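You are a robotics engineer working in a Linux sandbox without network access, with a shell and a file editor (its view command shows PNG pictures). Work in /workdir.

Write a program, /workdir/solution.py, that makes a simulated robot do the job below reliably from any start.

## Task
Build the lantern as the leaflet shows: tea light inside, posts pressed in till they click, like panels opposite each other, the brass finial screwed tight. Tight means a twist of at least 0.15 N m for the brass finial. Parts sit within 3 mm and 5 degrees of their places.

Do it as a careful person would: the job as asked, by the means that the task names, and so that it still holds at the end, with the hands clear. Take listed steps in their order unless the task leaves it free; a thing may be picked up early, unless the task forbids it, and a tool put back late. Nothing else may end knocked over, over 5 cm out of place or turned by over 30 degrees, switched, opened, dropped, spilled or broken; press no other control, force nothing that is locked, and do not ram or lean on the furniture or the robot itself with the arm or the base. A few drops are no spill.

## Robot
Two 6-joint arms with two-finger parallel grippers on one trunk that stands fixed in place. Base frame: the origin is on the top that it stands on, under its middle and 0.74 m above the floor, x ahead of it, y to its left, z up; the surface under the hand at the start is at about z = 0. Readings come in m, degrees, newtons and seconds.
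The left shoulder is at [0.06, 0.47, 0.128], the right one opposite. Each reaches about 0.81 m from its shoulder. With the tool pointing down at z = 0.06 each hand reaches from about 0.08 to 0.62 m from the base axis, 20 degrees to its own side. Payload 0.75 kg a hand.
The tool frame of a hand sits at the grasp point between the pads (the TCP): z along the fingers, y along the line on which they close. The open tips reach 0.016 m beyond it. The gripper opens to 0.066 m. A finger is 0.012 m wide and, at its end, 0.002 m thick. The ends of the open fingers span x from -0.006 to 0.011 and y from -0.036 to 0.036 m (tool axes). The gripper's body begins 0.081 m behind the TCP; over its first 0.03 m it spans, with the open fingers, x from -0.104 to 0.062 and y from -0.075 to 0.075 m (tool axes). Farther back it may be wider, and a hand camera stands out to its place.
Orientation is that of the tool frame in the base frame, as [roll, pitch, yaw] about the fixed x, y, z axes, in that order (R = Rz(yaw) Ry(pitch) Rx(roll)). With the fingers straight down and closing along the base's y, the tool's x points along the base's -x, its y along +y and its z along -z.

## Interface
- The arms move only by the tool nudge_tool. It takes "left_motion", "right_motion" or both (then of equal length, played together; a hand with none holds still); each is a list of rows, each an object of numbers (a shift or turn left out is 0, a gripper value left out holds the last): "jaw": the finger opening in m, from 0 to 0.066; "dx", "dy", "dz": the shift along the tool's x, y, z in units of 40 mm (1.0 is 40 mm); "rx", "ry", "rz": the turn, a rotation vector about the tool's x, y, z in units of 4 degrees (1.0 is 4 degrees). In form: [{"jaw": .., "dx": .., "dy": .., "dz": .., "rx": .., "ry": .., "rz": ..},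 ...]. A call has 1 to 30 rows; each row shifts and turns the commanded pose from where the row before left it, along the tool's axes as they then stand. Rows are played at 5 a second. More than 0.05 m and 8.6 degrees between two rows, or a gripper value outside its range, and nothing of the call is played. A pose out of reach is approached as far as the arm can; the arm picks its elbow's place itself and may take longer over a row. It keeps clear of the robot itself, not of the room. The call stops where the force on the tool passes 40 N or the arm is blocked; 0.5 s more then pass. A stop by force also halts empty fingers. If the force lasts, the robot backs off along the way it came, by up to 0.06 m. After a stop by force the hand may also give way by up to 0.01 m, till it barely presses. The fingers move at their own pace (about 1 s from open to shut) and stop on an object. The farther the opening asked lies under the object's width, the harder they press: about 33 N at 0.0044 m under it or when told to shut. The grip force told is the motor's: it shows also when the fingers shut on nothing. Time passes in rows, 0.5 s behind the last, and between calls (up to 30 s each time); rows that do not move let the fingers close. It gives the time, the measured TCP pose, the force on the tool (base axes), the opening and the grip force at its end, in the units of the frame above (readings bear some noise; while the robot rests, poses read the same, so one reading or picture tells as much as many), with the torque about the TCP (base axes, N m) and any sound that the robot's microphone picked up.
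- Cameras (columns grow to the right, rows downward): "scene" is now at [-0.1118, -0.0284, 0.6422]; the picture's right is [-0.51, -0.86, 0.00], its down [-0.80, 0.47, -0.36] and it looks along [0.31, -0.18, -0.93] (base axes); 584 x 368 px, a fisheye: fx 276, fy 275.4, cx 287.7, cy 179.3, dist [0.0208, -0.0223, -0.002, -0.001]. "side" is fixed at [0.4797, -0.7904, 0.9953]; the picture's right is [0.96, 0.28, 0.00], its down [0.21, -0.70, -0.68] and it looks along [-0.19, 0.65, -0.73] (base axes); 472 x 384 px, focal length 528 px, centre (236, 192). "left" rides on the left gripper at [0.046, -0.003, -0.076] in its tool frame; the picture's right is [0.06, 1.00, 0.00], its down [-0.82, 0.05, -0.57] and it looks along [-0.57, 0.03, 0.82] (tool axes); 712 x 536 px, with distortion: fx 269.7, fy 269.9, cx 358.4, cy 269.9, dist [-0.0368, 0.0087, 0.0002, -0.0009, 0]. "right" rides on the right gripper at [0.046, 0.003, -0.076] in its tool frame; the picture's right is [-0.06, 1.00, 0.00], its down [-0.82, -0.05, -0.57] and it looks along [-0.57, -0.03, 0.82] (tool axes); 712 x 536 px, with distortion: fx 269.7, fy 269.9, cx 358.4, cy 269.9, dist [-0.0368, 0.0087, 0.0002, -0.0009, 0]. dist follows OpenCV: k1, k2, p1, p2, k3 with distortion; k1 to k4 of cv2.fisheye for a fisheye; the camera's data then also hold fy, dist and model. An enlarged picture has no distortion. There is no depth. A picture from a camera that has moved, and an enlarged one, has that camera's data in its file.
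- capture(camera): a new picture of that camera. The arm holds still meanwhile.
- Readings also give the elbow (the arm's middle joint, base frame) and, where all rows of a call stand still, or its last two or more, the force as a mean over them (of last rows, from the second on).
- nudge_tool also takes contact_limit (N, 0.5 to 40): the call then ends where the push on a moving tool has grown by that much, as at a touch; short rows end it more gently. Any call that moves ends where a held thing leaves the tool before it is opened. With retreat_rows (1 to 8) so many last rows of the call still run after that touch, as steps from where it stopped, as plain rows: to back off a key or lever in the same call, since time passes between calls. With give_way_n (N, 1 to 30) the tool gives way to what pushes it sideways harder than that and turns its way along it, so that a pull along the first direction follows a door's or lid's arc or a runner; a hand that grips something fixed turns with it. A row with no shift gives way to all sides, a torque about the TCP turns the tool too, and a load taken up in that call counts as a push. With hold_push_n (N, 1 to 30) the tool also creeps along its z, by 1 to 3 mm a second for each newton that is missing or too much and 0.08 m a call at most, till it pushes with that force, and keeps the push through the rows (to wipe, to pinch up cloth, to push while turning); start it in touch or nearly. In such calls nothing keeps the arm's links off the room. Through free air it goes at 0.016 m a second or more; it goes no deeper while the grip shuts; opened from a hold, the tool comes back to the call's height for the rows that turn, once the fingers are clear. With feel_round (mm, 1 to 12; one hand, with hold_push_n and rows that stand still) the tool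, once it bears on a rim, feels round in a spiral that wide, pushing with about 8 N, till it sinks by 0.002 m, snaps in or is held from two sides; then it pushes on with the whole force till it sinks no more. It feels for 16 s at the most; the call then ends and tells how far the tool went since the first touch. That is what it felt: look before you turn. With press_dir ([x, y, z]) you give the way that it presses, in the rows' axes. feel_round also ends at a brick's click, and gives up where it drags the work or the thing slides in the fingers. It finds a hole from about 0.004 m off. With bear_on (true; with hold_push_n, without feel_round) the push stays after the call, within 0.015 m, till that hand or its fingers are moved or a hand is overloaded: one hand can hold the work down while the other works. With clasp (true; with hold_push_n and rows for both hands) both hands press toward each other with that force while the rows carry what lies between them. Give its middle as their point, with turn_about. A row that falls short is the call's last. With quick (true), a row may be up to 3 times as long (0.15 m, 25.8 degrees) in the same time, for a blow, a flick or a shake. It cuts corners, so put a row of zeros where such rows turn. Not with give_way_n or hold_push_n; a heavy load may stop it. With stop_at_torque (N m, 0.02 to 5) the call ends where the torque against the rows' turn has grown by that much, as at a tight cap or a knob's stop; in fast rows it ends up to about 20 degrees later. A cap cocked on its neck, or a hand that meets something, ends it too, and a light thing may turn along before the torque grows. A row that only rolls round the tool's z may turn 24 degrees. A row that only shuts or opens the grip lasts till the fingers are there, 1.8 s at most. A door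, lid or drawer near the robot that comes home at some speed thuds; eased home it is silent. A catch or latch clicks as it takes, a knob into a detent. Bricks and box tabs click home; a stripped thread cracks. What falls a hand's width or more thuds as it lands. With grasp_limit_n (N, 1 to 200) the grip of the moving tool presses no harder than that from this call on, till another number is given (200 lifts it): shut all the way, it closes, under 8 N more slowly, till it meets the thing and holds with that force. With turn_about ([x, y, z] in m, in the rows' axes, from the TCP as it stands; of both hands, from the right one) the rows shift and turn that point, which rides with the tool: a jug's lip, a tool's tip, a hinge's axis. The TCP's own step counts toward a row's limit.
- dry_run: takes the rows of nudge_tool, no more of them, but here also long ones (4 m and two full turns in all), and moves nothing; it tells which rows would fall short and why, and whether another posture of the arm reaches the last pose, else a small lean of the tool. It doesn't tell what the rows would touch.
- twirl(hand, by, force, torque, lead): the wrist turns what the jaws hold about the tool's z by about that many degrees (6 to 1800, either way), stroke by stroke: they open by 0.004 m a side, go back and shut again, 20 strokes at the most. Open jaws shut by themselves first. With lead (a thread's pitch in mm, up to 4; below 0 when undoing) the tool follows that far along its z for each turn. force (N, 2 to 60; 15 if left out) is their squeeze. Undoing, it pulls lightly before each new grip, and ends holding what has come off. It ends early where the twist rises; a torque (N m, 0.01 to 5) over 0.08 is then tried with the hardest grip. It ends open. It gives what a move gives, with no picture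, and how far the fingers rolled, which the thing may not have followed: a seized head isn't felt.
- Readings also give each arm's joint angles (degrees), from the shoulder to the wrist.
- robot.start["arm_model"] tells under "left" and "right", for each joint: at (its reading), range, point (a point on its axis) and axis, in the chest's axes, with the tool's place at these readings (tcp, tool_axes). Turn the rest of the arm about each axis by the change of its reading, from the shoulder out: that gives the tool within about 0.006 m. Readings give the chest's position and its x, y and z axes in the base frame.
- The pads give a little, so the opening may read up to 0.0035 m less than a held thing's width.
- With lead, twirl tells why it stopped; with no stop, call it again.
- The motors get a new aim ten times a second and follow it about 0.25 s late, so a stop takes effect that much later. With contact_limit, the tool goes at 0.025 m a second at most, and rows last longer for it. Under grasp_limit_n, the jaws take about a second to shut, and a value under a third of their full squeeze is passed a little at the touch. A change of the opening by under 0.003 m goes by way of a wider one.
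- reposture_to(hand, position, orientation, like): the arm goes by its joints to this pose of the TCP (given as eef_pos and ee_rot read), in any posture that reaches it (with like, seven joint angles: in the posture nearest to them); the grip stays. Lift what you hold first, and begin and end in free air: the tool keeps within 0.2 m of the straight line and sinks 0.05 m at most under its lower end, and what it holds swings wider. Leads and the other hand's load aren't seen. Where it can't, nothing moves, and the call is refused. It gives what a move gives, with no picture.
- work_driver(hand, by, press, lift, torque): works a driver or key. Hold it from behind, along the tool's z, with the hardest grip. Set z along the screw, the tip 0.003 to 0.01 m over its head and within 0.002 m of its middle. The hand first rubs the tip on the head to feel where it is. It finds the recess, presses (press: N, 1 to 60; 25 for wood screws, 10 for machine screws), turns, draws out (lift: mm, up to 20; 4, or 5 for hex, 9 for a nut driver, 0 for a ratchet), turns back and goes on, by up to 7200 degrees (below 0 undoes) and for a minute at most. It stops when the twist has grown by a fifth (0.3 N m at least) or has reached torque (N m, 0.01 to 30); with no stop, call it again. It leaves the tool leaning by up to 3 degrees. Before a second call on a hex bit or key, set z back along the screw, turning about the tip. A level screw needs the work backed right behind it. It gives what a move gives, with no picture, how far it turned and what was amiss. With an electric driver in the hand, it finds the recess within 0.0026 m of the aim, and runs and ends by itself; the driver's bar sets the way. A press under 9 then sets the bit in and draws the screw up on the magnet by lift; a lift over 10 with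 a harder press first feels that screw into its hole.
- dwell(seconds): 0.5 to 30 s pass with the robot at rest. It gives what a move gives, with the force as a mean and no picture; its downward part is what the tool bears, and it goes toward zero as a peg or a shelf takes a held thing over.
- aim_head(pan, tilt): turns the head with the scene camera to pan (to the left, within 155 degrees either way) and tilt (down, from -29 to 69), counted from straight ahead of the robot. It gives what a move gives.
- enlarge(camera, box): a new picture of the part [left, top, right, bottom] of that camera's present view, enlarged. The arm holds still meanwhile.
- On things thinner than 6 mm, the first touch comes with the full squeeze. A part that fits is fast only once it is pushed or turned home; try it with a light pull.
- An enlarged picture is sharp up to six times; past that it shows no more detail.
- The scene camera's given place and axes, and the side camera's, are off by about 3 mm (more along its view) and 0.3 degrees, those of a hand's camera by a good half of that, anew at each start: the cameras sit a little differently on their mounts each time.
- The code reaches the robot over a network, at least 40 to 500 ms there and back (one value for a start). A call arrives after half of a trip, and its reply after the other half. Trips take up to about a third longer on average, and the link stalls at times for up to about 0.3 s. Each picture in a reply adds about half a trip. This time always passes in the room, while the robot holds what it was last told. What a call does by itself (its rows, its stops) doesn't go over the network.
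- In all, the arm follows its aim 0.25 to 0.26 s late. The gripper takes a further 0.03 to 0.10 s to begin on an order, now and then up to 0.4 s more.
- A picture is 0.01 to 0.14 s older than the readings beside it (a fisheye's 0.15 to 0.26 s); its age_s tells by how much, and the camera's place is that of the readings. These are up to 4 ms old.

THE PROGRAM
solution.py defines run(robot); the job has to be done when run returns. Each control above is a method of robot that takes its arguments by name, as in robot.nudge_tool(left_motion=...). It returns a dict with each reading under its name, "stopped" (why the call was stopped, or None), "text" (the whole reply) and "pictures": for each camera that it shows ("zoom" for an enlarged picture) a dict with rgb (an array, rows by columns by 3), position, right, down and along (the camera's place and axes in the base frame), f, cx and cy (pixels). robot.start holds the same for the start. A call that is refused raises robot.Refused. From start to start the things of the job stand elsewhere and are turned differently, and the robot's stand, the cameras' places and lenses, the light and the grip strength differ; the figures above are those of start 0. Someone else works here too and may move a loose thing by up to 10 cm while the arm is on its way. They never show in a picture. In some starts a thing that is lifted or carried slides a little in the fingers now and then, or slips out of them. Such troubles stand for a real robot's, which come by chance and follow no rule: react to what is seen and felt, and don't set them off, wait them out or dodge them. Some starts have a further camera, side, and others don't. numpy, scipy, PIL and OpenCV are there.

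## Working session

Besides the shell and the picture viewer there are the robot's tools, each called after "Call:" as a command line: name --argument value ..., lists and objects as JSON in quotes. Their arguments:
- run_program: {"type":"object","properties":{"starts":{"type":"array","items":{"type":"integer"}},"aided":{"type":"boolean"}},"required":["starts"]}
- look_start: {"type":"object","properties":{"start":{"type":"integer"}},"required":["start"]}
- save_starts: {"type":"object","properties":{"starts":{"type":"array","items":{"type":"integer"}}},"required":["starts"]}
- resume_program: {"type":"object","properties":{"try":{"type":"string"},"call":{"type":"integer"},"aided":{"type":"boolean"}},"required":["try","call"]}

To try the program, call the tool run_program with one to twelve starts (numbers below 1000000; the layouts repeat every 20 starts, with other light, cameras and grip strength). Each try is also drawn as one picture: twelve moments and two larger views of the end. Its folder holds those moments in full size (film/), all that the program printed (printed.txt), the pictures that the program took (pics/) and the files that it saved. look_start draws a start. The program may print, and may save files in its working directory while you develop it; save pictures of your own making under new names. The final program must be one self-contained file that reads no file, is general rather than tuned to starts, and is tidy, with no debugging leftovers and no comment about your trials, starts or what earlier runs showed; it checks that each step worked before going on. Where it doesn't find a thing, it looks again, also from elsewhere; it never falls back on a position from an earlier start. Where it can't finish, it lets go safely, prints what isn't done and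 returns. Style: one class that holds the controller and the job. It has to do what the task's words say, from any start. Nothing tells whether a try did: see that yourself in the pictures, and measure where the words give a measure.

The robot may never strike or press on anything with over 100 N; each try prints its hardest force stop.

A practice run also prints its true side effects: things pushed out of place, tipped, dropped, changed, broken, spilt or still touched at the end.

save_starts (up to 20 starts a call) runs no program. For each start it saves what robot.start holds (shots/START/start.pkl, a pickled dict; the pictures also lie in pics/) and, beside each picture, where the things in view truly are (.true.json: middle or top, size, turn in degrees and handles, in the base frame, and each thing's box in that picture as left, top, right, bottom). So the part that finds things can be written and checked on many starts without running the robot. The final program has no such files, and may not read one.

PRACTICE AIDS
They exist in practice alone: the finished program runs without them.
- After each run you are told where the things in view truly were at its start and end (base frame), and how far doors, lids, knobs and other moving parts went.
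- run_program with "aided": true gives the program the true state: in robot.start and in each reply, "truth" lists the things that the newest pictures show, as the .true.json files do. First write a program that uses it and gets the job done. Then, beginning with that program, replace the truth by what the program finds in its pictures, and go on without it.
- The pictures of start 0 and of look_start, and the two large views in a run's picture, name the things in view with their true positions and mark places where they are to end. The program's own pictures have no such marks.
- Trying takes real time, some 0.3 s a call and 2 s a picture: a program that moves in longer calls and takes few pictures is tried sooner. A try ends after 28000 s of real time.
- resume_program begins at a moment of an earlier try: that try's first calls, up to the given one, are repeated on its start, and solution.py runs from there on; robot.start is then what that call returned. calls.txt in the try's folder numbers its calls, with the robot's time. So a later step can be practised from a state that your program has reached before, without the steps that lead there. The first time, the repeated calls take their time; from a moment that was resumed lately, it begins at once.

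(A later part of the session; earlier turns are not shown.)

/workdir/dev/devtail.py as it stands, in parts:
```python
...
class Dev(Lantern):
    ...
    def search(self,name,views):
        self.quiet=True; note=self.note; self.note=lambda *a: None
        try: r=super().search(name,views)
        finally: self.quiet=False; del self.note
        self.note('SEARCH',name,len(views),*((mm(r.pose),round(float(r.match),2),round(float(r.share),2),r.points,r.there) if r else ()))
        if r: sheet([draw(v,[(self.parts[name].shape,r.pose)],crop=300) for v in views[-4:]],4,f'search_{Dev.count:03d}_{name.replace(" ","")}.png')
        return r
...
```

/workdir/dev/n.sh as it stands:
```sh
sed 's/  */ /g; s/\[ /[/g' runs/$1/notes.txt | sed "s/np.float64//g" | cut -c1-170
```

```bash
cd /workdir; ls runs/030_start201 runs/030_start201/pics; cat runs/030_start201/pics/003*.json 2>/dev/null | head -40; sh dev/n.sh 030_start208 | grep -v "^\[[0-9]* [0-9]*s\] near" | awk 'NR>150' | grep -vE "fit (tea light|roof|copper step|black step|finial|base).*XX" | grep -vE "\] fit " | cut -c1-200 | head -220
```

```text
runs/030_start201:
calls.txt
film
film.png
fit_006_base.png
fit_010_base.png
fit_014_base.png
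log.pkl
notes.txt
pics
printed.txt
solution.py

runs/030_start201/pics:
000_left.json
000_left.png
000_right.json
000_right.png
000_scene.json
000_scene.png
000_side.json
000_side.png
005_scene.json
005_scene.png
006_zoom.json
006_zoom.png
007_zoom.json
007_zoom.png
009_scene.json
009_scene.png
010_zoom.json
010_zoom.png
011_zoom.json
011_zoom.png
013_scene.json
013_scene.png
014_zoom.json
014_zoom.png
015_zoom.json
015_zoom.png
016_scene.json
016_scene.png
[179 323s] PLAN panel 1 left [-58.1 -201.6 104.9 179.2 29.8 89.7] 1.4
[186 340s] gripped [1.9 0.2 1. 0.1 -0.4 -0.1] 0.0017
[193 355s] TRY tree panel 0.114 [-0.1 -0.3 116.5 -0.3 -0.2 0.2] [-0.4 -0.2 109.2 -0.1 -0.2 -0.3] [0.5, -1.6, 3.6] IN
[195 358s] TRY tree panel 0.106 [-0.3 0. 107.5 -0.2 0. -0.2] [-0.9 -0.1 102.5 0.1 -0. -0.2] [0.8, 0.6, 3.4] IN
[196 364s] HEARD pop, pop
[196 364s] down [-0.9 -1.2 0.5 0.1 0.1 -0.4] [-1.0, -0.5, 5.6]
[201 368s] SEATED panel 1 [-0. -0.1 -0. 0.2 0. -0.1] True
[201 368s] checkpoint 7
[202 368s] PLAN panel 3 right [45.9 -205.9 84.1 -179.5 10. -90.6] 0.7
[208 384s] gripped [0.9 0.9 -0. 0.1 -0.3 0.1] 0.0021
[216 400s] TRY tree panel 0.114 [-0.9 0.5 116.5 -0.2 -0. -0.1] [0.7 0.4 108.6 0. 0.1 -0. ] [8.1, 20.7, 5.7] IN
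[218 404s] TRY tree panel 0.106 [-0.8 0.6 107.1 -0. -0.3 0.3] [0.6 -0.5 101.7 0. 0. -0.2] [7.1, 20.0, 5.8] IN
[219 410s] HEARD pop, pop
[219 410s] down [2.2 0.3 6.3 0.9 -0.1 -0.3] [0.0, 1.9, 4.8]
[224 414s] SEATED panel 3 [0. 0. -0. -0. 0. -0.6] True
[224 414s] checkpoint 6
[225 414s] PLAN panel 2 right [-5.9 -208.9 104.8 -179.1 30.1 -89.3] 1.4
[230 427s] gripped [0.4 -0.6 -1.3 0. -0.2 0.2] 0.0021
[239 445s] TRY sunburst panel 0.114 [-0.1 1.2 114.3 0.1 -0.1 -0.2] [-0. 0.1 107.1 -0.1 -0. -0.1] [10.9, 17.6, 5.3] IN
[244 453s] TRY sunburst panel 0.106 [-0.8 1.1 107.7 0.1 -0.1 0.1] [0.4 -0.3 99.1 -0.1 0.1 0. ] [9.8, 17.3, 5.7] IN
[245 459s] down [1.2 0.1 4.2 0.4 -0.2 0.1] [0.1, 1.8, 4.2]
[250 463s] SEATED panel 2 [0. 0. 0.1 0. -0. 0.1] True
[250 463s] checkpoint 5
[251 463s] PLAN panel 4 right [98.2 -207.6 96.8 -179.7 20. -89.6] 0.8
[256 474s] gripped [1. 0.1 0.6 0.2 -0.3 0.2] 0.0016
[264 491s] TRY sunburst panel 0.114 [-0.5 0.2 117.1 0. 0.1 0.1] [0.2 -0.3 107.9 -0.3 0.2 0.2] [3.1, 11.0, 2.9] IN
[266 494s] TRY sunburst panel 0.106 [-0.3 0.7 107.1 -0.1 0.1 0.2] [0.4 -0.5 99.8 -0.5 0.1 0.1] [5.6, 15.2, 5.2] IN
[267 500s] down [0.4 -0.7 1.7 0.3 0.1 -0.2] [-0.8, 1.7, 4.5]
[272 504s] SEATED panel 4 [0. 0. 0.3 -0. 0.1 0.4] True
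[272 504s] checkpoint 4
[273 504s] PLAN roof left [121.1 223. 37.9 179.9 14.8 -177. ] 0.1
[279 521s] gripped [-0.5 0.4 0.2 0. 0.1 0.2] 0.0554
[289 542s] HEARD snap
[289 542s] TRY roof 0.008 [1.3 0.3 10.8 0. -0. 0.2] [0.7 -1.6 7.3 -0.3 -0.4 -0.4] [1.0, -0.5, 6.0] blocked
[292 547s] HEARD snap
[293 549s] HEARD pop
[294 550s] TRY roof 0.008 [-0.6 -0.4 8.6 -0.1 0.1 0. ] [-0.8 -0.3 5.3 -0.1 0.1 -0. ] [2.0, -4.0, 2.8] IN
[295 552s] down [-1. -0. 1.3 -0.3 -0. -0.1] [1.2, -1.7, 2.9]
[300 556s] SEATED roof [-0.9 -0.4 -0.7 0.1 0.1 -0.4] True
[300 556s] checkpoint 3
[301 556s] PLAN copper step right [147.2 -171.2 29.5 179.9 15.3 174.1] 0.8
[307 574s] gripped [-1.5 0.7 0.2 0.1 -0.1 -0.3] 0.041
[315 590s] move [6.5 -0.3 -0.3 30.5] -> [-1.4 -0.4] 27.0 [5.7, 14.7, 4.1]
[316 592s] HEARD pop
[316 592s] move [6.5 1.6 25. ] -> [0.8 0.8] 20.3 [8.3, 15.6, 4.6]
[317 593s] move [6.5 1.6 18. ] -> [0.7 0.9] 16.3 [7.9, 13.9, 4.4]
[318 595s] move [0. 0.3 0.5 17. ] -> [0.1 0.4] 15.9 [-8.5, -16.3, -6.2]
[319 597s] move [0. 0.3 0.5 -1. ] -> [-0.8 -0.7] 0.9 [5.7, 15.3, 8.4]
[324 601s] SEATED copper step [0.4 0.4 0.6 0.6 -0. 0. ] True
[324 601s] checkpoint 2
[325 601s] PLAN black step left [180.6 91.3 29.9 -179.6 21.5 -169.8] 1.6
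[331 618s] gripped [1.4 -0.6 -0.4 0.2 -0.1 0.3] 0.027
[339 634s] move [6.5 -0.3 -0.3 18.5] -> [0.1 0.1] 19.8 [0.9, -0.4, 4.3]
[340 636s] move [6.5 1.6 13. ] -> [0.7 1.3] 12.1 [2.0, -0.5, 3.9]
[341 637s] move [6.5 1.6 6. ] -> [0.5 1.3] 6.6 [0.9, -0.1, 4.6]
[342 639s] move [0. 0.1 0.9 5. ] -> [-1.5 1. ] 2.3 [4.5, -10.6, 2.9]
[343 640s] move [0. 0.1 0.9 -1. ] -> [-1.8 1.7] 0.7 [-0.2, -1.5, 5.7]
[348 644s] SEATED black step [0.5 -0.3 0.9 -0. 0.1 -0.3] True
[348 644s] checkpoint 1
[349 644s] PLAN finial left [-159.6 -161.9 19.3 179.9 -0.2 149.5] 1.0
[356 662s] gripped [-1.7 -0.6 -0.4 -0. 0.1 -0.2] 0.0229
[365 679s] TRY finial 0.011 [0.2 -0.6 14. -0.2 -0.1 -0.2] [0.2 -0.8 7.5 -0.1 -0.1 -0.1] [4.5, -8.8, 4.9] IN
[376 694s] grip [-0.6 1.9 -0.2 0.4 0.1 0. ] 0.0231
[379 698s] turn 99 [-0.1 2.3 22. ] 0.0231 [1.9, -3.7, 3.2] [0.05, 0.13, 0.1] [([264, 56, 206], -57), ([264, 56, 165], 179), ([265, 54, 20], -90)]
[382 702s] turn 200 [-1.1 2.3 21.9] 0.0231 [1.8, -5.2, 3.7] [0.04, 0.11, 0.14] [([265, 57, 206], -156), ([265, 57, 165], 178), ([265, 55, 20], -90)]
[385 707s] turn 300 [-1.1 2.5 21.3] 0.0231 [-3.9, 5.3, 0.7] [-0.23, -0.09, 0.18] [([265, 55, 205], 104), ([265, 55, 165], 179), ([265, 55, 20], -90)]
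[396 723s] grip [-0.9 -0.7 -1.7 -0.1 -0.3 -0. ] 0.0217
[399 727s] turn 400 [-0.7 0. 20.4] 0.0214 [-3.2, 5.8, 0.4] [-0.1, -0.09, 0.17] [([265, 55, 205], 8), ([265, 55, 165], 179), ([265, 55, 20], -90)]
[402 732s] turn 500 [0.3 1.5 20.2] 0.0214 [-4.9, 9.6, 1.1] [-0.22, -0.21, 0.15] [([264, 55, 205], -91), ([264, 55, 165], 179), ([265, 55, 20], -90)]
[405 737s] turn 600 [0.9 1.3 20.1] 0.0214 [-3.4, 4.6, 0.3] [-0.15, 0.07, 0.15] [([265, 57, 204], 171), ([265, 57, 165], 179), ([265, 55, 20], -90)]
[413 748s] grip [0.4 -1.3 0.1 -0.3 0.1 -0. ] 0.0221
[416 753s] turn 700 [-0.4 -0.6 22.4] 0.022 [-0.7, -0.1, 2.0] [0.11, 0.12, 0.1] [([266, 54, 204], 70), ([266, 54, 165], 179), ([265, 55, 20], -90)]
[419 758s] turn 800 [0.9 0.8 22.1] 0.022 [-2.1, 4.5, 0.5] [0.06, 0.14, 0.18] [([265, 54, 204], -29), ([265, 54, 165], 178), ([265, 55, 20], -90)]
[422 762s] turn 900 [1.7 0.7 21.7] 0.022 [-2.5, 4.0, -0.5] [-0.19, -0.26, 0.17] [([264, 56, 204], -129), ([264, 56, 165], 179), ([265, 55, 20], -90)]
[431 775s] grip [-0.6 -0.6 -0.7 -0.1 -0.4 -0.1] 0.0223
[434 779s] turn 1000 [-0.9 -0.4 21.2] 0.0223 [0.8, -2.8, 6.4] [0.03, 0.1, 0.13] [([266, 54, 203], 136), ([266, 54, 165], 179), ([265, 55, 20], -90)]
[437 784s] turn 1100 [0.5 0.8 21. ] 0.0216 [-2.0, 3.9, 1.0] [-0.02, -0.12, 0.17] [([264, 53, 203], 41), ([264, 53, 165], 179), ([265, 55, 20], -90)]
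[440 788s] turn 1200 [1.6 0.9 20.7] 0.0214 [0.2, 0.3, 1.3] [-0.07, -0.13, 0.15] [([264, 57, 203], -57), ([264, 57, 165], 179), ([265, 55, 20], -90)]
[448 799s] grip [0.6 -0.5 0.1 -0.3 0.2 -0. ] 0.0222
[451 804s] turn 1300 [0.4 -0.5 22.4] 0.0222 [0.5, -2.7, 6.2] [0.03, 0.05, 0.1] [([266, 54, 202], -162), ([266, 54, 165], 179), ([265, 55, 20], -90)]
[454 809s] turn 1400 [1.2 0. 22. ] 0.0216 [0.5, -0.8, 3.4] [-0.05, -0.13, 0.16] [([265, 53, 202], 97), ([266, 53, 165], 179), ([265, 55, 20], -90)]
[457 817s] turn 1472 [2.7 -0.5 21.6] 0.0215 [2.2, -2.7, 5.5] [-0.11, -0.13, 0.15] [([266, 54, 202], 24), ([266, 54, 164], 179), ([265, 55, 20], -90)]
[460 821s] turn 1500 [2.6 -0.7 21.6] 0.0217 [-5.3, 9.3, -0.6] [-0.4, 0.08, 0.19] [([266, 55, 202], -5), ([266, 55, 165], 179), ([265, 55, 20], -90)]
[470 836s] grip [0.4 -1.2 0.2 -0.1 -0.2 0.1] 0.023
[473 844s] turn 1573 [-0. -0.4 22.3] 0.023 [-3.3, 5.8, 0.3] [-0.28, 0.06, 0.15] [([266, 54, 202], -77), ([266, 54, 165], 179), ([265, 55, 20], -90)]
[476 852s] turn 1645 [-0. -0. 21.9] 0.023 [-0.6, 1.2, 1.7] [-0.15, -0.23, 0.14] [([266, 54, 201], -149), ([266, 54, 165], 179), ([265, 55, 20], -90)]
[479 859s] turn 1718 [0.4 0.7 21.9] 0.023 [2.2, -3.8, 4.2] [-0.06, 0.16, 0.12] [([266, 54, 201], 139), ([266, 54, 165], 179), ([265, 55, 20], -90)]
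[482 867s] turn 1790 [0.5 0.6 21.7] 0.023 [2.2, -2.3, 2.1] [-0.08, 0.18, 0.15] [([265, 55, 201], 67), ([265, 55, 165], 179), ([265, 55, 20], -90)]
[485 870s] turn 1803 [0.4 0.6 21.6] 0.023 [1.5, -3.7, 1.8] [-0.19, 0.13, 0.16] [([265, 55, 201], 55), ([265, 55, 165], 179), ([265, 55, 20], -90)]
[495 884s] grip [0.2 -0.3 1.1 0.1 -0.1 -0.1] 0.022
[498 891s] turn 1875 [-0.7 0. 23.1] 0.022 [-1.2, 3.7, 1.4] [-0.2, -0.14, 0.16] [([266, 55, 201], -14), ([266, 55, 165], -180), ([265, 55, 20], -90)]
[501 899s] turn 1948 [-0.2 1. 22.7] 0.0217 [-2.3, 4.1, 0.5] [0.05, -0.17, 0.14] [([265, 55, 201], -84), ([265, 55, 165], 180), ([265, 55, 20], -90)]
[504 907s] turn 2020 [0.7 0.8 22.4] 0.0217 [4.2, -8.1, 9.0] [0.18, -0.1, 0.15] [([265, 55, 200], -155), ([265, 55, 164], 180), ([265, 55, 20], -90)]
[507 914s] turn 2093 [0.7 0.6 22.2] 0.0218 [0.9, -2.4, 6.7] [0.26, -0.1, 0.13] [([265, 56, 200], 134), ([265, 56, 165], 179), ([265, 55, 20], -90)]
[510 916s] turn 2104 [0.6 0.7 22.2] 0.0218 [0.4, -2.2, 4.5] [0.24, -0.13, 0.14] [([265, 56, 200], 123), ([265, 56, 165], 179), ([265, 55, 20], -90)]
[519 929s] grip [0. -0.3 -1.1 0.2 -0.1 -0. ] 0.0223
[522 937s] turn 2177 [-0.5 1.3 21.4] 0.022 [-3.6, 6.6, -0.2] [-0.19, 0.05, 0.18] [([265, 56, 200], 46), ([265, 57, 165], 178), ([265, 55, 20], -90)]
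[524 942s] STOP nudge_tool stopped in row 9 (left hand): the torque grew by the amount asked; the commanded pose is now the measured one
[525 942s] turn 2196 [-0.7 1.1 21. ] 0.0221 [1.5, -2.7, 1.5] [0.21, 0.19, -0.07] [([265, 56, 200], 27), ([265, 56, 165], 177), ([265, 55, 20], -90)]
[527 943s] twist 0.02 -58.9 [0.11, -0.2, 0.1] [([265, 56, 200], 27), ([265, 56, 165], 177), ([265, 55, 20], -90)]
[529 944s] twist 0.1 -57.7 [-0.03, -0.1, 0.25] [([265, 56, 200], 26), ([265, 56, 165], 178), ([265, 55, 20], -91)]
[531 945s] twist 0.11 -56.3 [-0.05, -0.05, 0.24] [([264, 56, 200], 25), ([264, 56, 165], 177), ([265, 55, 20], -91)]
[533 946s] twist 0.12 -54.9 [-0.3, -0.05, 0.3] [([265, 56, 200], 25), ([265, 56, 165], 177), ([265, 55, 20], -91)]
[535 946s] twist 0.14 -53.4 [-0.09, 0.03, 0.33] [([264, 56, 200], 24), ([264, 56, 165], 177), ([265, 55, 20], -91)]
[537 947s] twist 0.14 -51.9 [-0.04, -0.13, 0.27] [([265, 56, 200], 24), ([265, 56, 165], 177), ([265, 55, 20], -91)]
[539 948s] twist 0.13 -50.4 [-0.12, -0.06, 0.28] [([265, 56, 200], 24), ([265, 56, 165], 177), ([264, 56, 20], -91)]
[541 949s] twist 0.1 -48.7 [-0.04, -0.04, 0.29] [([265, 55, 200], 24), ([265, 55, 165], 177), ([264, 56, 20], -91)]
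[543 950s] twist 0.14 -47.4 [0.04, -0.03, 0.34] [([265, 55, 200], 24), ([265, 55, 165], 177), ([264, 56, 20], -91)]
[545 951s] twist 0.13 -45.9 [-0.06, 0.02, 0.24] [([265, 55, 200], 24), ([265, 55, 165], 177), ([265, 56, 20], -91)]
[547 951s] twist 0.08 -44.2 [-0.06, 0.14, 0.16] [([265, 55, 200], 25), ([265, 55, 164], 178), ([265, 56, 20], -91)]
[549 952s] twist 0.13 -42.9 [0.04, -0.1, 0.23] [([265, 55, 200], 24), ([265, 55, 164], 177), ([265, 55, 20], -91)]
[551 953s] twist 0.16 -41.6 [-0.15, -0.16, 0.46] [([265, 56, 200], 23), ([265, 56, 165], 177), ([265, 55, 20], -91)]
[553 954s] twist 0.1 -39.7 [-0.15, -0.06, 0.28] [([265, 56, 200], 22), ([265, 56, 165], 177), ([265, 56, 20], -91)]
[555 955s] twist 0.14 -38.4 [-0.05, -0.09, 0.37] [([265, 55, 200], 20), ([265, 55, 165], 177), ([265, 56, 20], -91)]
[557 956s] twist 0.14 -37.0 [-0.14, -0.08, 0.27] [([265, 56, 200], 19), ([265, 56, 165], 177), ([265, 56, 20], -91)]
[559 956s] twist 0.15 -35.5 [0.37, -0.08, 0.53] [([265, 55, 200], 18), ([265, 55, 165], 176), ([265, 56, 20], -91)]
[561 957s] twist 0.22 -34.3 [-0.15, 0.16, 0.34] [([265, 55, 200], 17), ([265, 55, 165], 176), ([265, 56, 20], -91)]
[562 958s] HEARD snap
[563 958s] twist 0.11 -32.6 [-0.33, 0.07, 0.22] [([266, 56, 200], 16), ([266, 56, 165], 177), ([265, 56, 20], -92)]
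[565 959s] twist 0.07 -30.9 [-0.07, -0.07, 0.23] [([266, 56, 200], 16), ([266, 56, 164], 177), ([265, 56, 20], -92)]
[567 960s] twist 0.12 -29.6 [0.35, -0.17, 0.27] [([266, 55, 200], 16), ([266, 55, 165], 176), ([266, 56, 20], -92)]
[569 961s] twist 0.07 -27.9 [0.28, -0.09, 0.24] [([266, 55, 200], 16), ([266, 55, 165], 177), ([266, 56, 20], -92)]
[571 962s] twist 0.1 -26.5 [0.37, -0.01, 0.2] [([266, 54, 200], 17), ([266, 54, 164], 177), ([266, 56, 20], -92)]
[572 962s] HEARD snap
[573 962s] twist 0.08 -24.9 [0.41, -0.06, 0.5] [([267, 55, 200], 17), ([267, 55, 165], 177), ([266, 56, 20], -92)]
[575 963s] twist 0.07 -23.4 [0.32, -0.02, 0.19] [([267, 55, 200], 17), ([267, 55, 165], 177), ([266, 56, 20], -92)]
[578 966s] STOP nudge_tool stopped in row 3 (left hand): the torque grew by the amount asked; the commanded pose is now the measured one
[579 966s] turn 2206 [-2.1 4.5 20. ] 0.021 [2.4, -3.1, 2.0] [0.18, 0.14, -0.09] [([267, 55, 200], 15), ([267, 55, 165], 176), ([266, 56, 20], -92)]
[581 967s] twist 0.06 -17.8 [0.27, -0.18, 0.11] [([266, 55, 200], 16), ([266, 55, 164], 176), ([266, 56, 20], -92)]
[583 968s] twist 0.19 -16.9 [-0.06, -0.06, 0.31] [([266, 56, 200], 15), ([266, 56, 165], 176), ([266, 56, 20], -92)]
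[585 969s] twist 0.23 -15.7 [-0.05, -0.08, 0.43] [([266, 56, 200], 15), ([266, 56, 165], 175), ([266, 56, 20], -92)]
[587 970s] twist 0.25 -14.6 [-0.05, -0.19, 0.49] [([266, 56, 200], 15), ([266, 56, 165], 176), ([266, 56, 20], -92)]
[589 971s] twist 0.18 -13.2 [0.32, -0.09, 0.26] [([266, 55, 200], 15), ([266, 55, 164], 176), ([266, 56, 20], -92)]
[591 972s] twist 0.16 -11.7 [-0.07, -0.12, 0.26] [([266, 56, 200], 15), ([266, 56, 165], 176), ([266, 56, 20], -92)]
[593 972s] twist 0.1 -9.9 [0.24, 0.0, 0.14] [([266, 55, 200], 16), ([266, 55, 164], 177), ([266, 56, 20], -92)]
[595 973s] twist 0.17 -8.7 [-0.04, -0.1, 0.28] [([267, 56, 200], 15), ([267, 56, 165], 176), ([266, 56, 20], -92)]
[597 974s] twist 0.13 -7.1 [0.22, 0.0, 0.25] [([267, 55, 200], 14), ([267, 55, 165], 175), ([267, 56, 20], -93)]
[599 975s] twist 0.19 -5.8 [0.33, 0.0, 0.32] [([266, 55, 200], 13), ([266, 55, 165], 175), ([267, 56, 20], -93)]
[601 976s] twist 0.2 -4.5 [-0.07, -0.12, 0.32] [([267, 55, 200], 12), ([267, 55, 165], 174), ([267, 55, 20], -93)]
[603 977s] twist 0.26 -3.5 [0.1, -0.02, 0.43] [([267, 55, 200], 12), ([267, 55, 165], 174), ([267, 55, 20], -94)]
[605 978s] twist 0.19 -2.1 [-0.06, -0.36, 0.42] [([267, 55, 200], 11), ([267, 55, 165], 173), ([267, 55, 20], -94)]
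[607 978s] twist 0.25 -1.0 [0.36, -0.01, 0.35] [([267, 55, 200], 10), ([267, 55, 165], 174), ([267, 55, 20], -94)]
[609 979s] twist 0.26 0.1 [-0.23, -0.11, 0.4] [([267, 54, 200], 10), ([267, 54, 165], 173), ([267, 55, 20], -94)]
[611 980s] twist 0.19 1.5 [0.22, -0.25, 0.26] [([267, 54, 200], 10), ([267, 54, 165], 174), ([267, 55, 20], -94)]
[613 981s] twist 0.19 2.8 [0.35, -0.35, 0.37] [([267, 54, 200], 10), ([267, 54, 165], 173), ([267, 55, 20], -94)]
[615 982s] twist 0.09 4.7 [0.14, -0.05, 0.04] [([268, 53, 200], 13), ([268, 53, 165], 176), ([267, 55, 20], -94)]
[617 982s] twist 0.11 6.1 [-0.06, -0.29, 0.16] [([267, 53, 200], 12), ([267, 53, 164], 176), ([267, 55, 20], -94)]
[619 983s] twist 0.18 7.3 [0.14, 0.06, 0.18] [([268, 53, 200], 12), ([268, 53, 165], 175), ([267, 55, 20], -94)]
[621 984s] twist 0.1 9.1 [0.27, -0.28, 0.17] [([268, 53, 200], 12), ([268, 53, 165], 175), ([267, 55, 20], -94)]
[623 985s] twist 0.21 10.1 [-0.19, -0.16, 0.26] [([268, 53, 200], 11), ([268, 53, 165], 175), ([267, 55, 20], -94)]
[625 986s] twist 0.11 11.8 [0.19, -0.1, 0.24] [([268, 53, 200], 11), ([268, 53, 165], 175), ([267, 55, 20], -94)]
[627 987s] twist 0.08 13.5 [0.2, -0.18, 0.11] [([268, 52, 200], 12), ([268, 52, 165], 176), ([267, 55, 20], -94)]
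[629 988s] twist 0.11 14.8 [0.14, 0.02, 0.1] [([268, 52, 200], 12), ([268, 52, 165], 176), ([267, 55, 20], -94)]
[632 991s] STOP nudge_tool stopped in row 4 (left hand): the held thing left the tool; the commanded pose is now the measured one
[633 991s] turn 2216 [0.7 10.6 19.6] 0.0002 [2.9, -2.8, 2.2] [0.03, 0.11, -0.08] [([267, 47, 201], 12), ([267, 48, 166], 176), ([267, 55, 20], -94)]
[635 992s] twist 0.01 24.1 [0.2, -0.02, 0.04] [([267, 49, 201], 12), ([268, 50, 165], 175), ([267, 54, 20], -94)]
[637 993s] twist 0.12 25.1 [0.0, 0.01, 0.14] [([267, 49, 201], 12), ([267, 50, 165], 176), ([267, 54, 20], -94)]
[639 993s] twist 0.05 26.9 [-0.05, -0.06, 0.09] [([267, 49, 201], 12), ([267, 49, 165], 176), ([267, 54, 20], -94)]
[641 994s] twist 0.05 28.4 [0.01, 0.04, 0.1] [([267, 49, 201], 12), ([267, 49, 165], 176), ([267, 54, 20], -94)]
[643 995s] twist 0.07 29.9 [0.18, -0.05, 0.14] [([268, 49, 201], 12), ([268, 50, 165], 176), ([267, 54, 20], -94)]
[645 996s] twist 0.09 31.3 [0.09, -0.03, 0.13] [([267, 49, 201], 12), ([267, 50, 165], 176), ([267, 54, 20], -94)]
[647 997s] twist 0.1 32.7 [-0.05, -0.07, 0.11] [([267, 49, 201], 12), ([267, 49, 165], 176), ([267, 54, 20], -94)]
[649 998s] twist 0.1 34.2 [0.08, 0.05, 0.14] [([267, 49, 201], 12), ([267, 49, 165], 176), ([267, 54, 20], -94)]
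[651 998s] twist 0.1 35.7 [0.07, -0.02, 0.15] [([267, 49, 201], 12), ([267, 50, 165], 175), ([267, 54, 20], -94)]
[653 999s] twist 0.04 37.5 [0.06, -0.04, 0.11] [([267, 49, 201], 12), ([267, 50, 165], 176), ([267, 54, 20], -94)]
[655 1000s] twist 0.06 38.9 [0.12, 0.0, 0.1] [([267, 49, 201], 12), ([267, 49, 165], 176), ([267, 54, 20], -94)]
[657 1001s] twist 0.08 40.3 [0.14, -0.05, 0.13] [([267, 49, 201], 12), ([267, 50, 165], 176), ([267, 54, 20], -94)]
[659 1002s] twist 0.12 41.6 [0.16, 0.02, 0.11] [([267, 49, 201], 12), ([267, 49, 165], 176), ([267, 54, 20], -94)]
[661 1003s] twist 0.08 43.3 [0.14, 0.09, 0.1] [([267, 49, 201], 12), ([267, 49, 165], 176), ([267, 54, 20], -94)]
[663 1003s] twist 0.09 44.7 [0.04, 0.0, 0.16] [([267, 49, 201], 12), ([267, 49, 165], 176), ([267, 54, 20], -94)]
[665 1004s] twist 0.04 46.5 [-0.11, -0.05, 0.11] [([266, 49, 201], 12), ([267, 49, 165], 176), ([267, 54, 20], -94)]
[667 1005s] twist 0.08 47.8 [0.07, -0.05, 0.11] [([266, 50, 201], 12), ([266, 50, 165], 176), ([267, 54, 20], -94)]
[669 1006s] twist 0.12 49.1 [0.09, 0.02, 0.12] [([266, 49, 201], 12), ([266, 50, 165], 176), ([267, 54, 20], -94)]
[671 1007s] twist 0.04 51.0 [0.03, 0.05, 0.1] [([266, 49, 201], 12), ([266, 49, 165], 176), ([267, 54, 20], -94)]
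[673 1008s] twist 0.11 52.1 [0.13, -0.01, 0.13] [([266, 49, 201], 12), ([266, 50, 165], 175), ([267, 54, 20], -94)]
[675 1008s] twist 0.09 53.7 [0.08, 0.04, 0.1] [([266, 49, 201], 12), ([266, 49, 165], 176), ([267, 54, 20], -94)]
[677 1009s] twist 0.04 55.5 [0.18, -0.01, 0.17] [([266, 49, 201], 12), ([266, 49, 165], 175), ([267, 54, 20], -94)]
[679 1010s] twist 0.12 56.6 [0.09, 0.03, 0.14] [([265, 49, 201], 12), ([265, 49, 165], 176), ([267, 54, 20], -94)]
[681 1011s] twist 0.08 58.3 [-0.02, 0.0, 0.13] [([265, 49, 201], 12), ([265, 49, 165], 176), ([267, 54, 20], -94)]
[683 1012s] twist 0.08 59.8 [0.0, -0.1, 0.12] [([265, 49, 201], 11), ([265, 50, 165], 175), ([267, 54, 20], -94)]
[687 1021s] turn 2289 [5.7 16.8 12.3] 0.0002 [2.3, -4.1, 2.8] [0.12, -0.06, 0.11] [([265, 51, 201], 12), ([265, 51, 166], 176), ([267, 54, 20], -94)]
[690 1025s] turn 2305 [4.1 18.3 10.9] 0.0002 [-2.7, 3.6, -1.7] [-0.05, -0.12, 0.14] [([263, 51, 201], 12), ([264, 52, 166], 176), ([267, 54, 20], -94)]
[701 1042s] grip [0. -1.4 -2.6 0.2 -0.1 -0.2] 0.0224
[703 1046s] STOP nudge_tool stopped in row 8 (left hand): the torque grew by the amount asked; the commanded pose is now the measured one
[704 1046s] turn 2321 [-0.3 -2. 19.5] 0.0214 [1.8, -2.4, 2.2] [0.23, 0.04, -0.06] [([280, 55, 201], 10), ([281, 55, 165], 173), ([267, 54, 20], -95)]
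[706 1048s] twist 0.05 -134.9 [0.13, -0.21, 0.08] [([280, 55, 200], 10), ([280, 55, 165], 173), ([267, 54, 20], -95)]
[708 1048s] twist 0.19 -134.1 [0.03, -0.22, 0.46] [([280, 55, 200], 9), ([280, 55, 165], 173), ([267, 54, 20], -95)]
[710 1049s] twist 0.21 -132.8 [-0.05, -0.25, 0.5] [([280, 55, 200], 9), ([280, 55, 165], 173), ([267, 54, 20], -95)]
[712 1050s] twist 0.19 -131.4 [-0.08, -0.29, 0.46] [([279, 56, 200], 9), ([280, 56, 165], 173), ([267, 54, 20], -95)]
[714 1051s] twist 0.21 -130.1 [-0.12, -0.29, 0.47] [([279, 56, 200], 9), ([280, 56, 165], 173), ([267, 54, 20], -95)]
[716 1052s] twist 0.16 -128.6 [0.28, -0.14, 0.43] [([280, 56, 200], 9), ([280, 56, 165], 173), ([267, 54, 20], -95)]
[718 1052s] twist 0.15 -127.0 [-0.03, -0.33, 0.28] [([280, 56, 200], 8), ([280, 56, 165], 173), ([267, 54, 20], -95)]
[720 1053s] twist 0.15 -125.5 [-0.21, -0.26, 0.24] [([280, 56, 200], 6), ([281, 56, 165], 173), ([267, 54, 20], -95)]
[722 1054s] twist 0.07 -123.6 [0.18, -0.16, 0.25] [([280, 56, 200], 4), ([281, 56, 165], 173), ([267, 54, 20], -95)]
[724 1055s] twist 0.11 -122.3 [-0.18, -0.31, 0.23] [([280, 56, 200], 3), ([281, 56, 165], 173), ([267, 54, 20], -95)]
[726 1056s] twist 0.11 -120.8 [-0.3, -0.37, 0.23] [([280, 56, 200], 2), ([281, 56, 165], 173), ([267, 54, 20], -95)]
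[728 1057s] twist 0.14 -119.4 [-0.32, -0.35, 0.18] [([280, 56, 200], 0), ([281, 56, 165], 173), ([267, 54, 20], -95)]
[730 1058s] twist 0.08 -117.7 [0.22, -0.15, 0.23] [([280, 56, 200], -2), ([281, 56, 165], 174), ([267, 54, 20], -95)]
[732 1058s] twist 0.07 -116.1 [-0.26, -0.28, 0.21] [([280, 56, 200], -3), ([281, 56, 165], 174), ([267, 54, 20], -95)]
[734 1059s] twist 0.07 -114.6 [-0.22, -0.3, 0.24] [([280, 56, 200], -5), ([281, 56, 165], 174), ([267, 54, 20], -95)]
[736 1060s] twist 0.11 -113.3 [-0.23, -0.31, 0.19] [([280, 56, 200], -6), ([281, 56, 165], 174), ([267, 54, 20], -95)]
[738 1061s] twist 0.11 -111.8 [-0.23, -0.35, 0.23] [([280, 56, 200], -7), ([281, 56, 165], 174), ([267, 54, 20], -95)]
[740 1062s] twist 0.1 -110.3 [-0.24, -0.36, 0.22] [([280, 56, 200], -9), ([281, 56, 165], 174), ([267, 54, 20], -95)]
[742 1063s] twist 0.08 -108.6 [-0.3, -0.37, 0.24] [([280, 56, 200], -11), ([281, 56, 165], 173), ([267, 54, 20], -95)]
[744 1063s] twist 0.1 -107.3 [0.22, -0.17, 0.21] [([280, 55, 200], -12), ([281, 55, 165], 173), ([267, 54, 20], -95)]
[746 1064s] twist 0.11 -105.8 [-0.31, -0.32, 0.24] [([280, 55, 200], -14), ([281, 55, 165], 173), ([267, 54, 20], -95)]
[748 1065s] twist 0.12 -104.4 [-0.27, -0.34, 0.23] [([280, 55, 200], -15), ([281, 55, 165], 173), ([267, 54, 20], -95)]
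[750 1066s] twist 0.1 -102.8 [-0.4, -0.33, 0.25] [([280, 55, 200], -17), ([281, 55, 165], 173), ([267, 54, 20], -95)]
[752 1067s] twist 0.12 -101.4 [0.2, -0.21, 0.26] [([280, 55, 200], -18), ([281, 55, 165], 173), ([268, 54, 20], -95)]
[754 1068s] twist 0.11 -99.8 [-0.25, -0.31, 0.22] [([280, 55, 200], -20), ([281, 55, 165], 173), ([268, 54, 20], -95)]
[758 1078s] turn 2394 [-1.9 0.5 18.2] 0.0215 [-1.5, 4.5, 1.1] [-0.01, -0.03, 0.28] [([281, 53, 200], -93), ([282, 53, 165], 173), ([268, 54, 20], -95)]
[760 1086s] STOP nudge_tool stopped in row 23 (left hand): the torque grew by the amount asked; the commanded pose is now the measured one
[761 1086s] turn 2446 [-0.4 2.9 18.2] 0.0216 [2.3, -2.8, 1.7] [0.15, 0.01, -0.18] [([280, 53, 200], -144), ([281, 53, 165], 174), ([268, 54, 20], -95)]
[763 1087s] twist 0.02 25.8 [-0.22, -0.09, 0.05] [([280, 54, 200], -144), ([281, 54, 165], 174), ([268, 54, 20], -95)]
[765 1088s] twist 0.19 26.5 [0.02, -0.08, 0.34] [([280, 54, 200], -145), ([281, 54, 165], 174), ([268, 54, 20], -95)]
[767 1089s] twist 0.17 28.0 [-0.13, -0.09, 0.35] [([280, 54, 199], -146), ([281, 54, 165], 174), ([268, 54, 20], -95)]
[769 1090s] twist 0.21 29.3 [-0.13, -0.07, 0.37] [([280, 54, 199], -147), ([281, 54, 165], 174), ([268, 54, 20], -95)]
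[771 1091s] twist 0.18 30.7 [-0.11, -0.08, 0.35] [([280, 54, 199], -149), ([281, 54, 165], 174), ([268, 54, 20], -95)]
[773 1092s] twist 0.19 32.1 [-0.11, -0.1, 0.35] [([280, 54, 199], -150), ([281, 54, 165], 173), ([268, 54, 20], -95)]
[775 1092s] twist 0.19 33.5 [-0.26, -0.09, 0.35] [([280, 54, 199], -151), ([281, 54, 165], 173), ([268, 54, 20], -95)]
```

View /workdir/runs/030_start208/film.png

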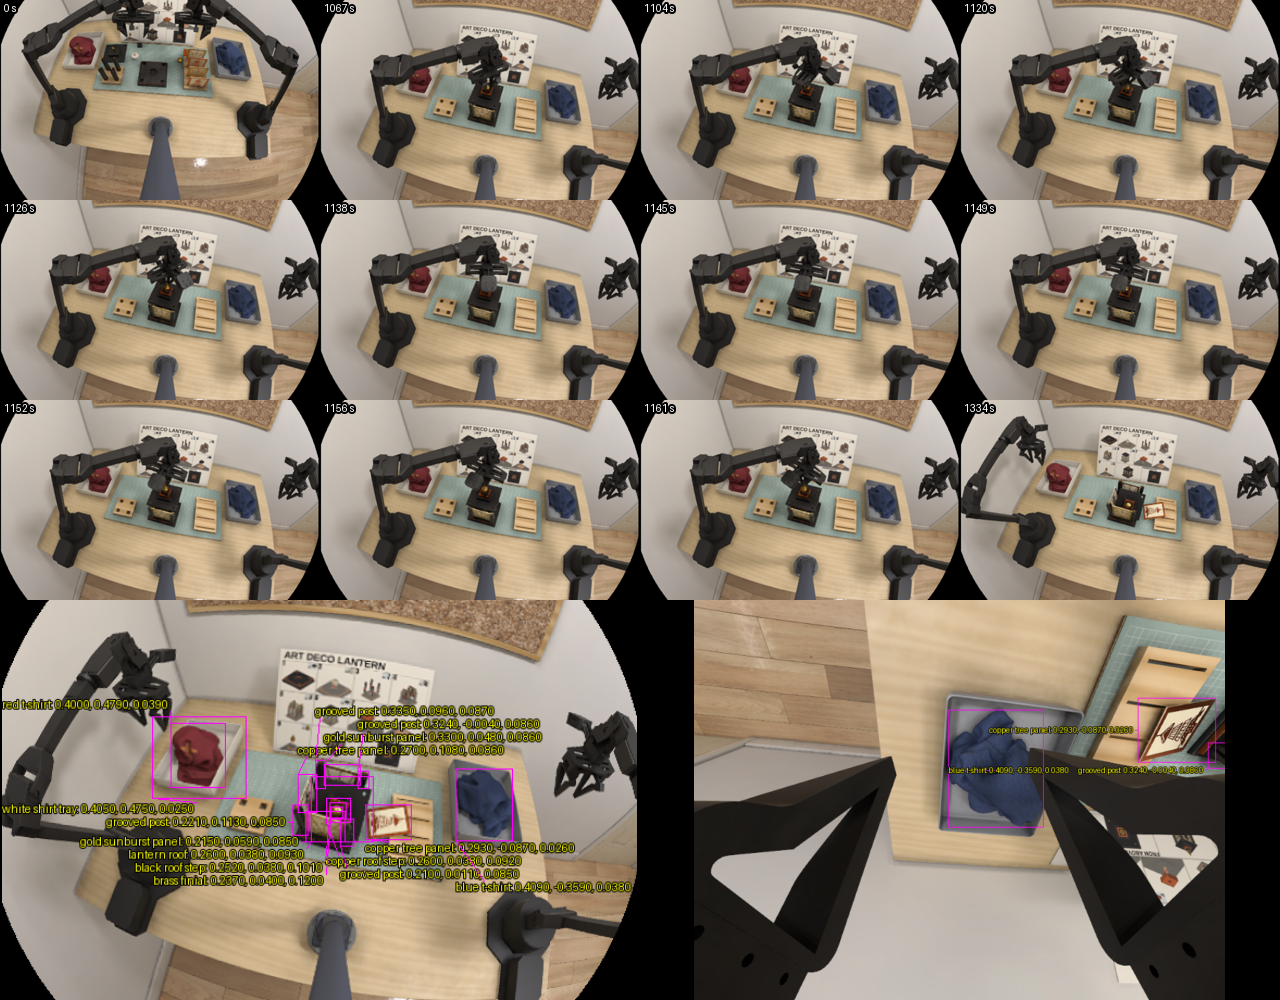

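```bash
cd /workdir; cat > dev/tw.py <<'E'
import sys,re
for l in open(f'/workdir/runs/{sys.argv[1]}/notes.txt'):
    n=int(l[1:].split()[0]) if l[0]=='[' and l[1].isdigit() else 0
    if not int(sys.argv[2])<=n<=int(sys.argv[3]): continue
    if re.search(r'\] (twist|turn|grip|STOP|HEARD|MISHAP)',l):
        l=l.strip().replace('; the commanded pose is now the measured one','').replace('nudge_tool stopped in','')
        m=re.findall(r'\(\[(\d+), (-?\d+), (\d+)\], (-?\d+)\)',l)
        if len(m)>=3:
            l=l[:l.index('[([')]+f"rel {(int(m[0][3])-int(m[1][3]))%360} z{m[0][2]} roof {m[1][0]},{m[1][1]},{m[1][2]} {m[1][3]} base {m[2][3]}"
        print(re.sub(r' +',' ',l))
E
python3 dev/tw.py 030_start208 776 1000 | awk '!/twist/ || NR%3==0' | head -50; echo; sh dev/n.sh 030_start200 | grep -E "PLAN|MISHAP|HEARD|STOP|SEATED|blocked" | cut -c1-110 | head -70
```

```text
[781 1095s] twist 0.16 37.7 [0.23, 0.04, 0.36] rel 32 z199 roof 281,54,165 173 base -95
[787 1097s] twist 0.19 41.8 [-0.14, -0.35, 0.33] rel 28 z199 roof 280,55,165 173 base -95
[793 1100s] twist 0.21 45.7 [-0.22, -0.34, 0.38] rel 25 z199 roof 280,55,165 173 base -95
[799 1102s] twist 0.22 49.6 [0.21, 0.03, 0.4] rel 22 z199 roof 280,55,165 173 base -95
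[805 1105s] twist 0.22 53.6 [0.27, -0.23, 0.42] rel 21 z199 roof 280,54,165 173 base -95
[811 1107s] twist 0.36 56.3 [0.2, 0.04, 0.69] rel 20 z199 roof 280,54,165 172 base -95
[814 1110s] STOP row 3 (left hand): the torque grew by the amount asked
[815 1110s] turn 2456 [ 2.3 5.1 18. ] 0.0212 [3.1, -2.9, 2.2] [0.1, 0.09, -0.18] rel 20 z200 roof 280,54,165 174 base -95
[817 1111s] twist 0.08 58.1 [0.0, 0.08, -0.01] rel 20 z200 roof 280,54,165 174 base -95
[823 1114s] twist 0.31 60.6 [-0.13, -0.06, 0.4] rel 20 z199 roof 280,55,165 173 base -95
[829 1116s] twist 0.22 64.5 [-0.15, -0.3, 0.35] rel 20 z199 roof 280,55,165 173 base -95
[835 1119s] twist 0.21 67.6 [-0.15, -0.33, 0.37] rel 20 z199 roof 280,55,165 172 base -95
[841 1121s] twist 0.24 70.9 [-0.08, -0.22, 0.41] rel 20 z199 roof 280,55,165 172 base -95
[847 1124s] twist 0.29 73.9 [-0.02, -0.15, 0.47] rel 20 z199 roof 280,55,165 172 base -95
[853 1126s] twist 0.35 76.1 [-0.01, -0.21, 0.63] rel 20 z199 roof 279,55,165 172 base -95
[859 1129s] twist 0.26 79.1 [-0.16, -0.12, 0.32] rel 20 z199 roof 279,55,165 172 base -95
[865 1131s] twist 0.31 81.4 [-0.14, -0.13, 0.43] rel 20 z199 roof 279,55,165 172 base -95
[868 1137s] STOP row 13 (left hand): the held thing left the tool
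[869 1137s] turn 2482 [10.2 8.3 18.8] 0.0 [3.2, -2.9, 2.8] [0.05, 0.09, -0.08] rel 20 z200 roof 273,58,165 175 base -95
[871 1138s] twist 0.01 108.7 [0.07, 0.15, -0.06] rel 20 z201 roof 273,58,165 175 base -95
[877 1140s] twist 0.09 112.8 [0.09, 0.16, 0.14] rel 20 z200 roof 273,58,165 175 base -95
[883 1143s] twist 0.15 117.0 [-0.06, 0.06, 0.14] rel 20 z201 roof 272,58,165 175 base -95
[889 1145s] twist 0.1 121.7 [0.11, 0.0, 0.14] rel 20 z201 roof 272,58,165 175 base -95
[895 1148s] twist 0.15 126.0 [-0.21, -0.06, 0.15] rel 20 z201 roof 271,59,166 175 base -95
[901 1150s] twist 0.16 130.4 [-0.21, -0.09, 0.15] rel 20 z201 roof 270,60,166 175 base -95
[907 1153s] twist 0.14 135.0 [0.16, 0.02, 0.15] rel 20 z201 roof 269,60,166 175 base -95
[913 1156s] twist 0.12 139.6 [0.11, 0.02, 0.16] rel 20 z201 roof 268,61,166 174 base -95
[919 1158s] twist 0.12 144.1 [-0.12, 0.03, 0.19] rel 20 z202 roof 267,61,166 174 base -95
[923 1161s] turn 2492 [15.7 12.8 6.8] 0.0 [4.1, -6.6, 3.9] [-0.16, 0.02, 0.18] rel 21 z202 roof 267,63,166 173 base -95
[934 1178s] grip [-0.2 0.2 0.6 0.1 0.1 -0.1] 0.0001
[934 1178s] MISHAP the finial is not where it was

[31 49s] PLAN tea light left [10.1 281.6 41.3 179.6 15.1 90.1] 0.1
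[38 90s] STOP nudge_tool stopped in row 18 (left hand): the arm was blocked (upper arm on something outside); 
[38 90s] MISHAP the left arm was stopped: stopped in row 18 (left hand): the arm was blocked (upper arm on som
[47 108s] TRY tea light 0.01 [-0.5 0.7 10.7 0.3 0. 0. ] [-0.5 -0.2 9.7 0. -0. -0. ] [2.5, -4.3, 2.5] blocked
[50 113s] TRY tea light 0.01 [1. 0.2 12. -0.1 -0. 0.1] [-0.5 -0.9 9.7 -0.5 -0.1 0. ] [3.1, -4.9, 2.6] blocked
[56 120s] TRY tea light 0.01 [-0. -0.1 12.2 -0. 0. -0. ] [-0.3 -2. 10.9 -0.5 -0.1 -0.1] [1.6, -1.0, 4.9] block
[59 125s] TRY tea light 0.01 [0.6 -0.4 12.4 -0.2 -0.1 0.2] [0.8 -1.5 11.3 -0.6 -0.2 0. ] [1.8, -1.4, 3.4] bloc
[64 134s] TRY tea light 0.01 [-0.5 -1.5 13.7 -0.2 -0.2 -0.2] [-0.1 -1.7 10. -0.4 -0.4 -0.3] [1.1, -0.7, 3.8] b
[69 139s] TRY tea light 0.01 [1.5 -0.3 11.3 -0.1 -0.2 -0.1] [0.9 -1.3 9.2 -0.2 -0.2 0.1] [1.0, 0.1, 3.2] block
[77 148s] SEATED tea light [-1. 1.1 0.6 0. 0. -0.1] True
[78 148s] PLAN post 4 right [-50.1 167.3 92.8 -180. 30. -89.8] 1.2
[97 188s] HEARD snap
[102 192s] SEATED post 4 [0.1 -0.2 -0.4 -0.2 0.1 -0.2] True
[103 192s] PLAN post 2 right [5.1 167.2 74.8 180. 29.9 -89.8] 0.2
[121 226s] HEARD snap
[126 231s] SEATED post 2 [-0.3 -0.1 -0.3 -0.2 -0. -0.1] True
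[127 231s] PLAN post 3 left [-52.3 226. 74.7 -180. 20.1 -179.9] 0.4
[153 282s] HEARD snap
[158 286s] SEATED post 3 [0.2 0.1 -0.7 0.3 0. -0.3] True
[159 286s] PLAN post 1 left [5. 228.2 74.7 -179.9 20.1 90.2] 0.3
[178 323s] HEARD snap
[183 327s] SEATED post 1 [-0.1 0. -0.9 0.2 -0. -0.1] True
[184 327s] PLAN panel 1 right [-57.8 -205.7 84.2 -179.4 10.2 -89.6] 0.8
[201 367s] HEARD pop
[203 370s] TRY tree panel 0.106 [0.1 -0.6 107.7 0.1 -0. 0. ] [0. 0.8 105.4 0.3 -0. -0.1] [6.7, 16.1, 5.4] bloc
[208 378s] HEARD pop
[214 389s] SEATED panel 1 [0. -0. -0.4 0.1 0.1 0.2] True
[215 389s] PLAN panel 3 right [46.3 -204.2 73. -179.6 0. -90.3] 0.3
[230 422s] HEARD pop
[231 423s] HEARD pop
[232 429s] HEARD snap
[237 434s] SEATED panel 3 [0. -0. 0.1 0. 0.1 0.1] True
[238 434s] PLAN panel 2 right [-5.7 -205.8 84.1 -179.3 10. -89.4] 0.3
[259 477s] SEATED panel 2 [-0.4 0. 0.1 0. -0.1 -0.4] True
[260 477s] PLAN panel 4 right [98.5 -204.2 73. -179.6 0.1 -89.7] 0.3
[285 526s] SEATED panel 4 [-0.1 0.2 5.2 -0.2 -0.1 0.6] True
[287 531s] SEATED panel 4 [-0.2 -0.2 2.1 0.1 0. 0.5] True
[288 531s] PLAN roof left [136.1 211. 37.8 -180. 14.9 -179. ] 0.1
[300 565s] HEARD pop
[302 569s] HEARD snap
[309 576s] SEATED roof [-0.2 -0.7 -0.7 0. 0.1 0.1] True
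[310 576s] PLAN copper step right [169.2 -48.2 29.5 -179.8 15.4 -107.8] 0.3
[326 613s] HEARD pop
[333 622s] SEATED copper step [0.3 0.3 0.7 0.6 -0.1 -0. ] True
[334 622s] PLAN black step right [139.9 -164.1 29.6 -179.9 15.3 -36.4] 1.9
[356 660s] SEATED black step [0.4 -0.2 1. 0. 0. 0.3] True
[357 660s] PLAN finial right [-127.5 -37.8 19.2 -180. 0.2 27. ] 2.4
[364 684s] MISHAP the finial has moved
[365 684s] PLAN finial right [-127.4 -37.8 19. -179.9 0.3 28.6] 2.4
[373 716s] MISHAP the finial has moved
[374 716s] PLAN finial right [-127.4 -37.8 19. -180. 0.3 28.6] 2.3
[382 748s] MISHAP the finial has moved
[383 748s] PLAN finial right [-127.5 -37.8 19. 180. 0.2 28.6] 2.3
[391 780s] MISHAP the finial has moved
[392 780s] PLAN finial right [-127.4 -37.8 19. -179.9 0.3 28.6] 2.4
[400 811s] MISHAP the finial has moved
[401 811s] PLAN finial right [-127.4 -37.8 19. -179.9 0.3 28.6] 2.4
[409 843s] MISHAP the finial has moved
[410 843s] PLAN finial right [-127.5 -37.8 19. 180. 0.2 28.7] 2.3
[418 875s] MISHAP the finial has moved
[419 875s] PLAN finial right [-127.4 -37.8 19. -179.9 0.3 28.7] 2.4
[427 907s] MISHAP the finial has moved
[428 907s] PLAN finial right [-127.4 -37.8 19. -179.9 0.3 28.7] 2.4
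[436 939s] MISHAP the finial has moved
[437 939s] PLAN finial right [-127.5 -37.8 19. 180. 0.2 28.7] 2.3
[445 970s] MISHAP the finial has moved
[446 970s] PLAN finial right [-127.4 -37.8 19. -179.9 0.3 28.6] 2.4
[530 1110s] HEARD snap
[531 1114s] HEARD pop
[571 1177s] HEARD snap
```

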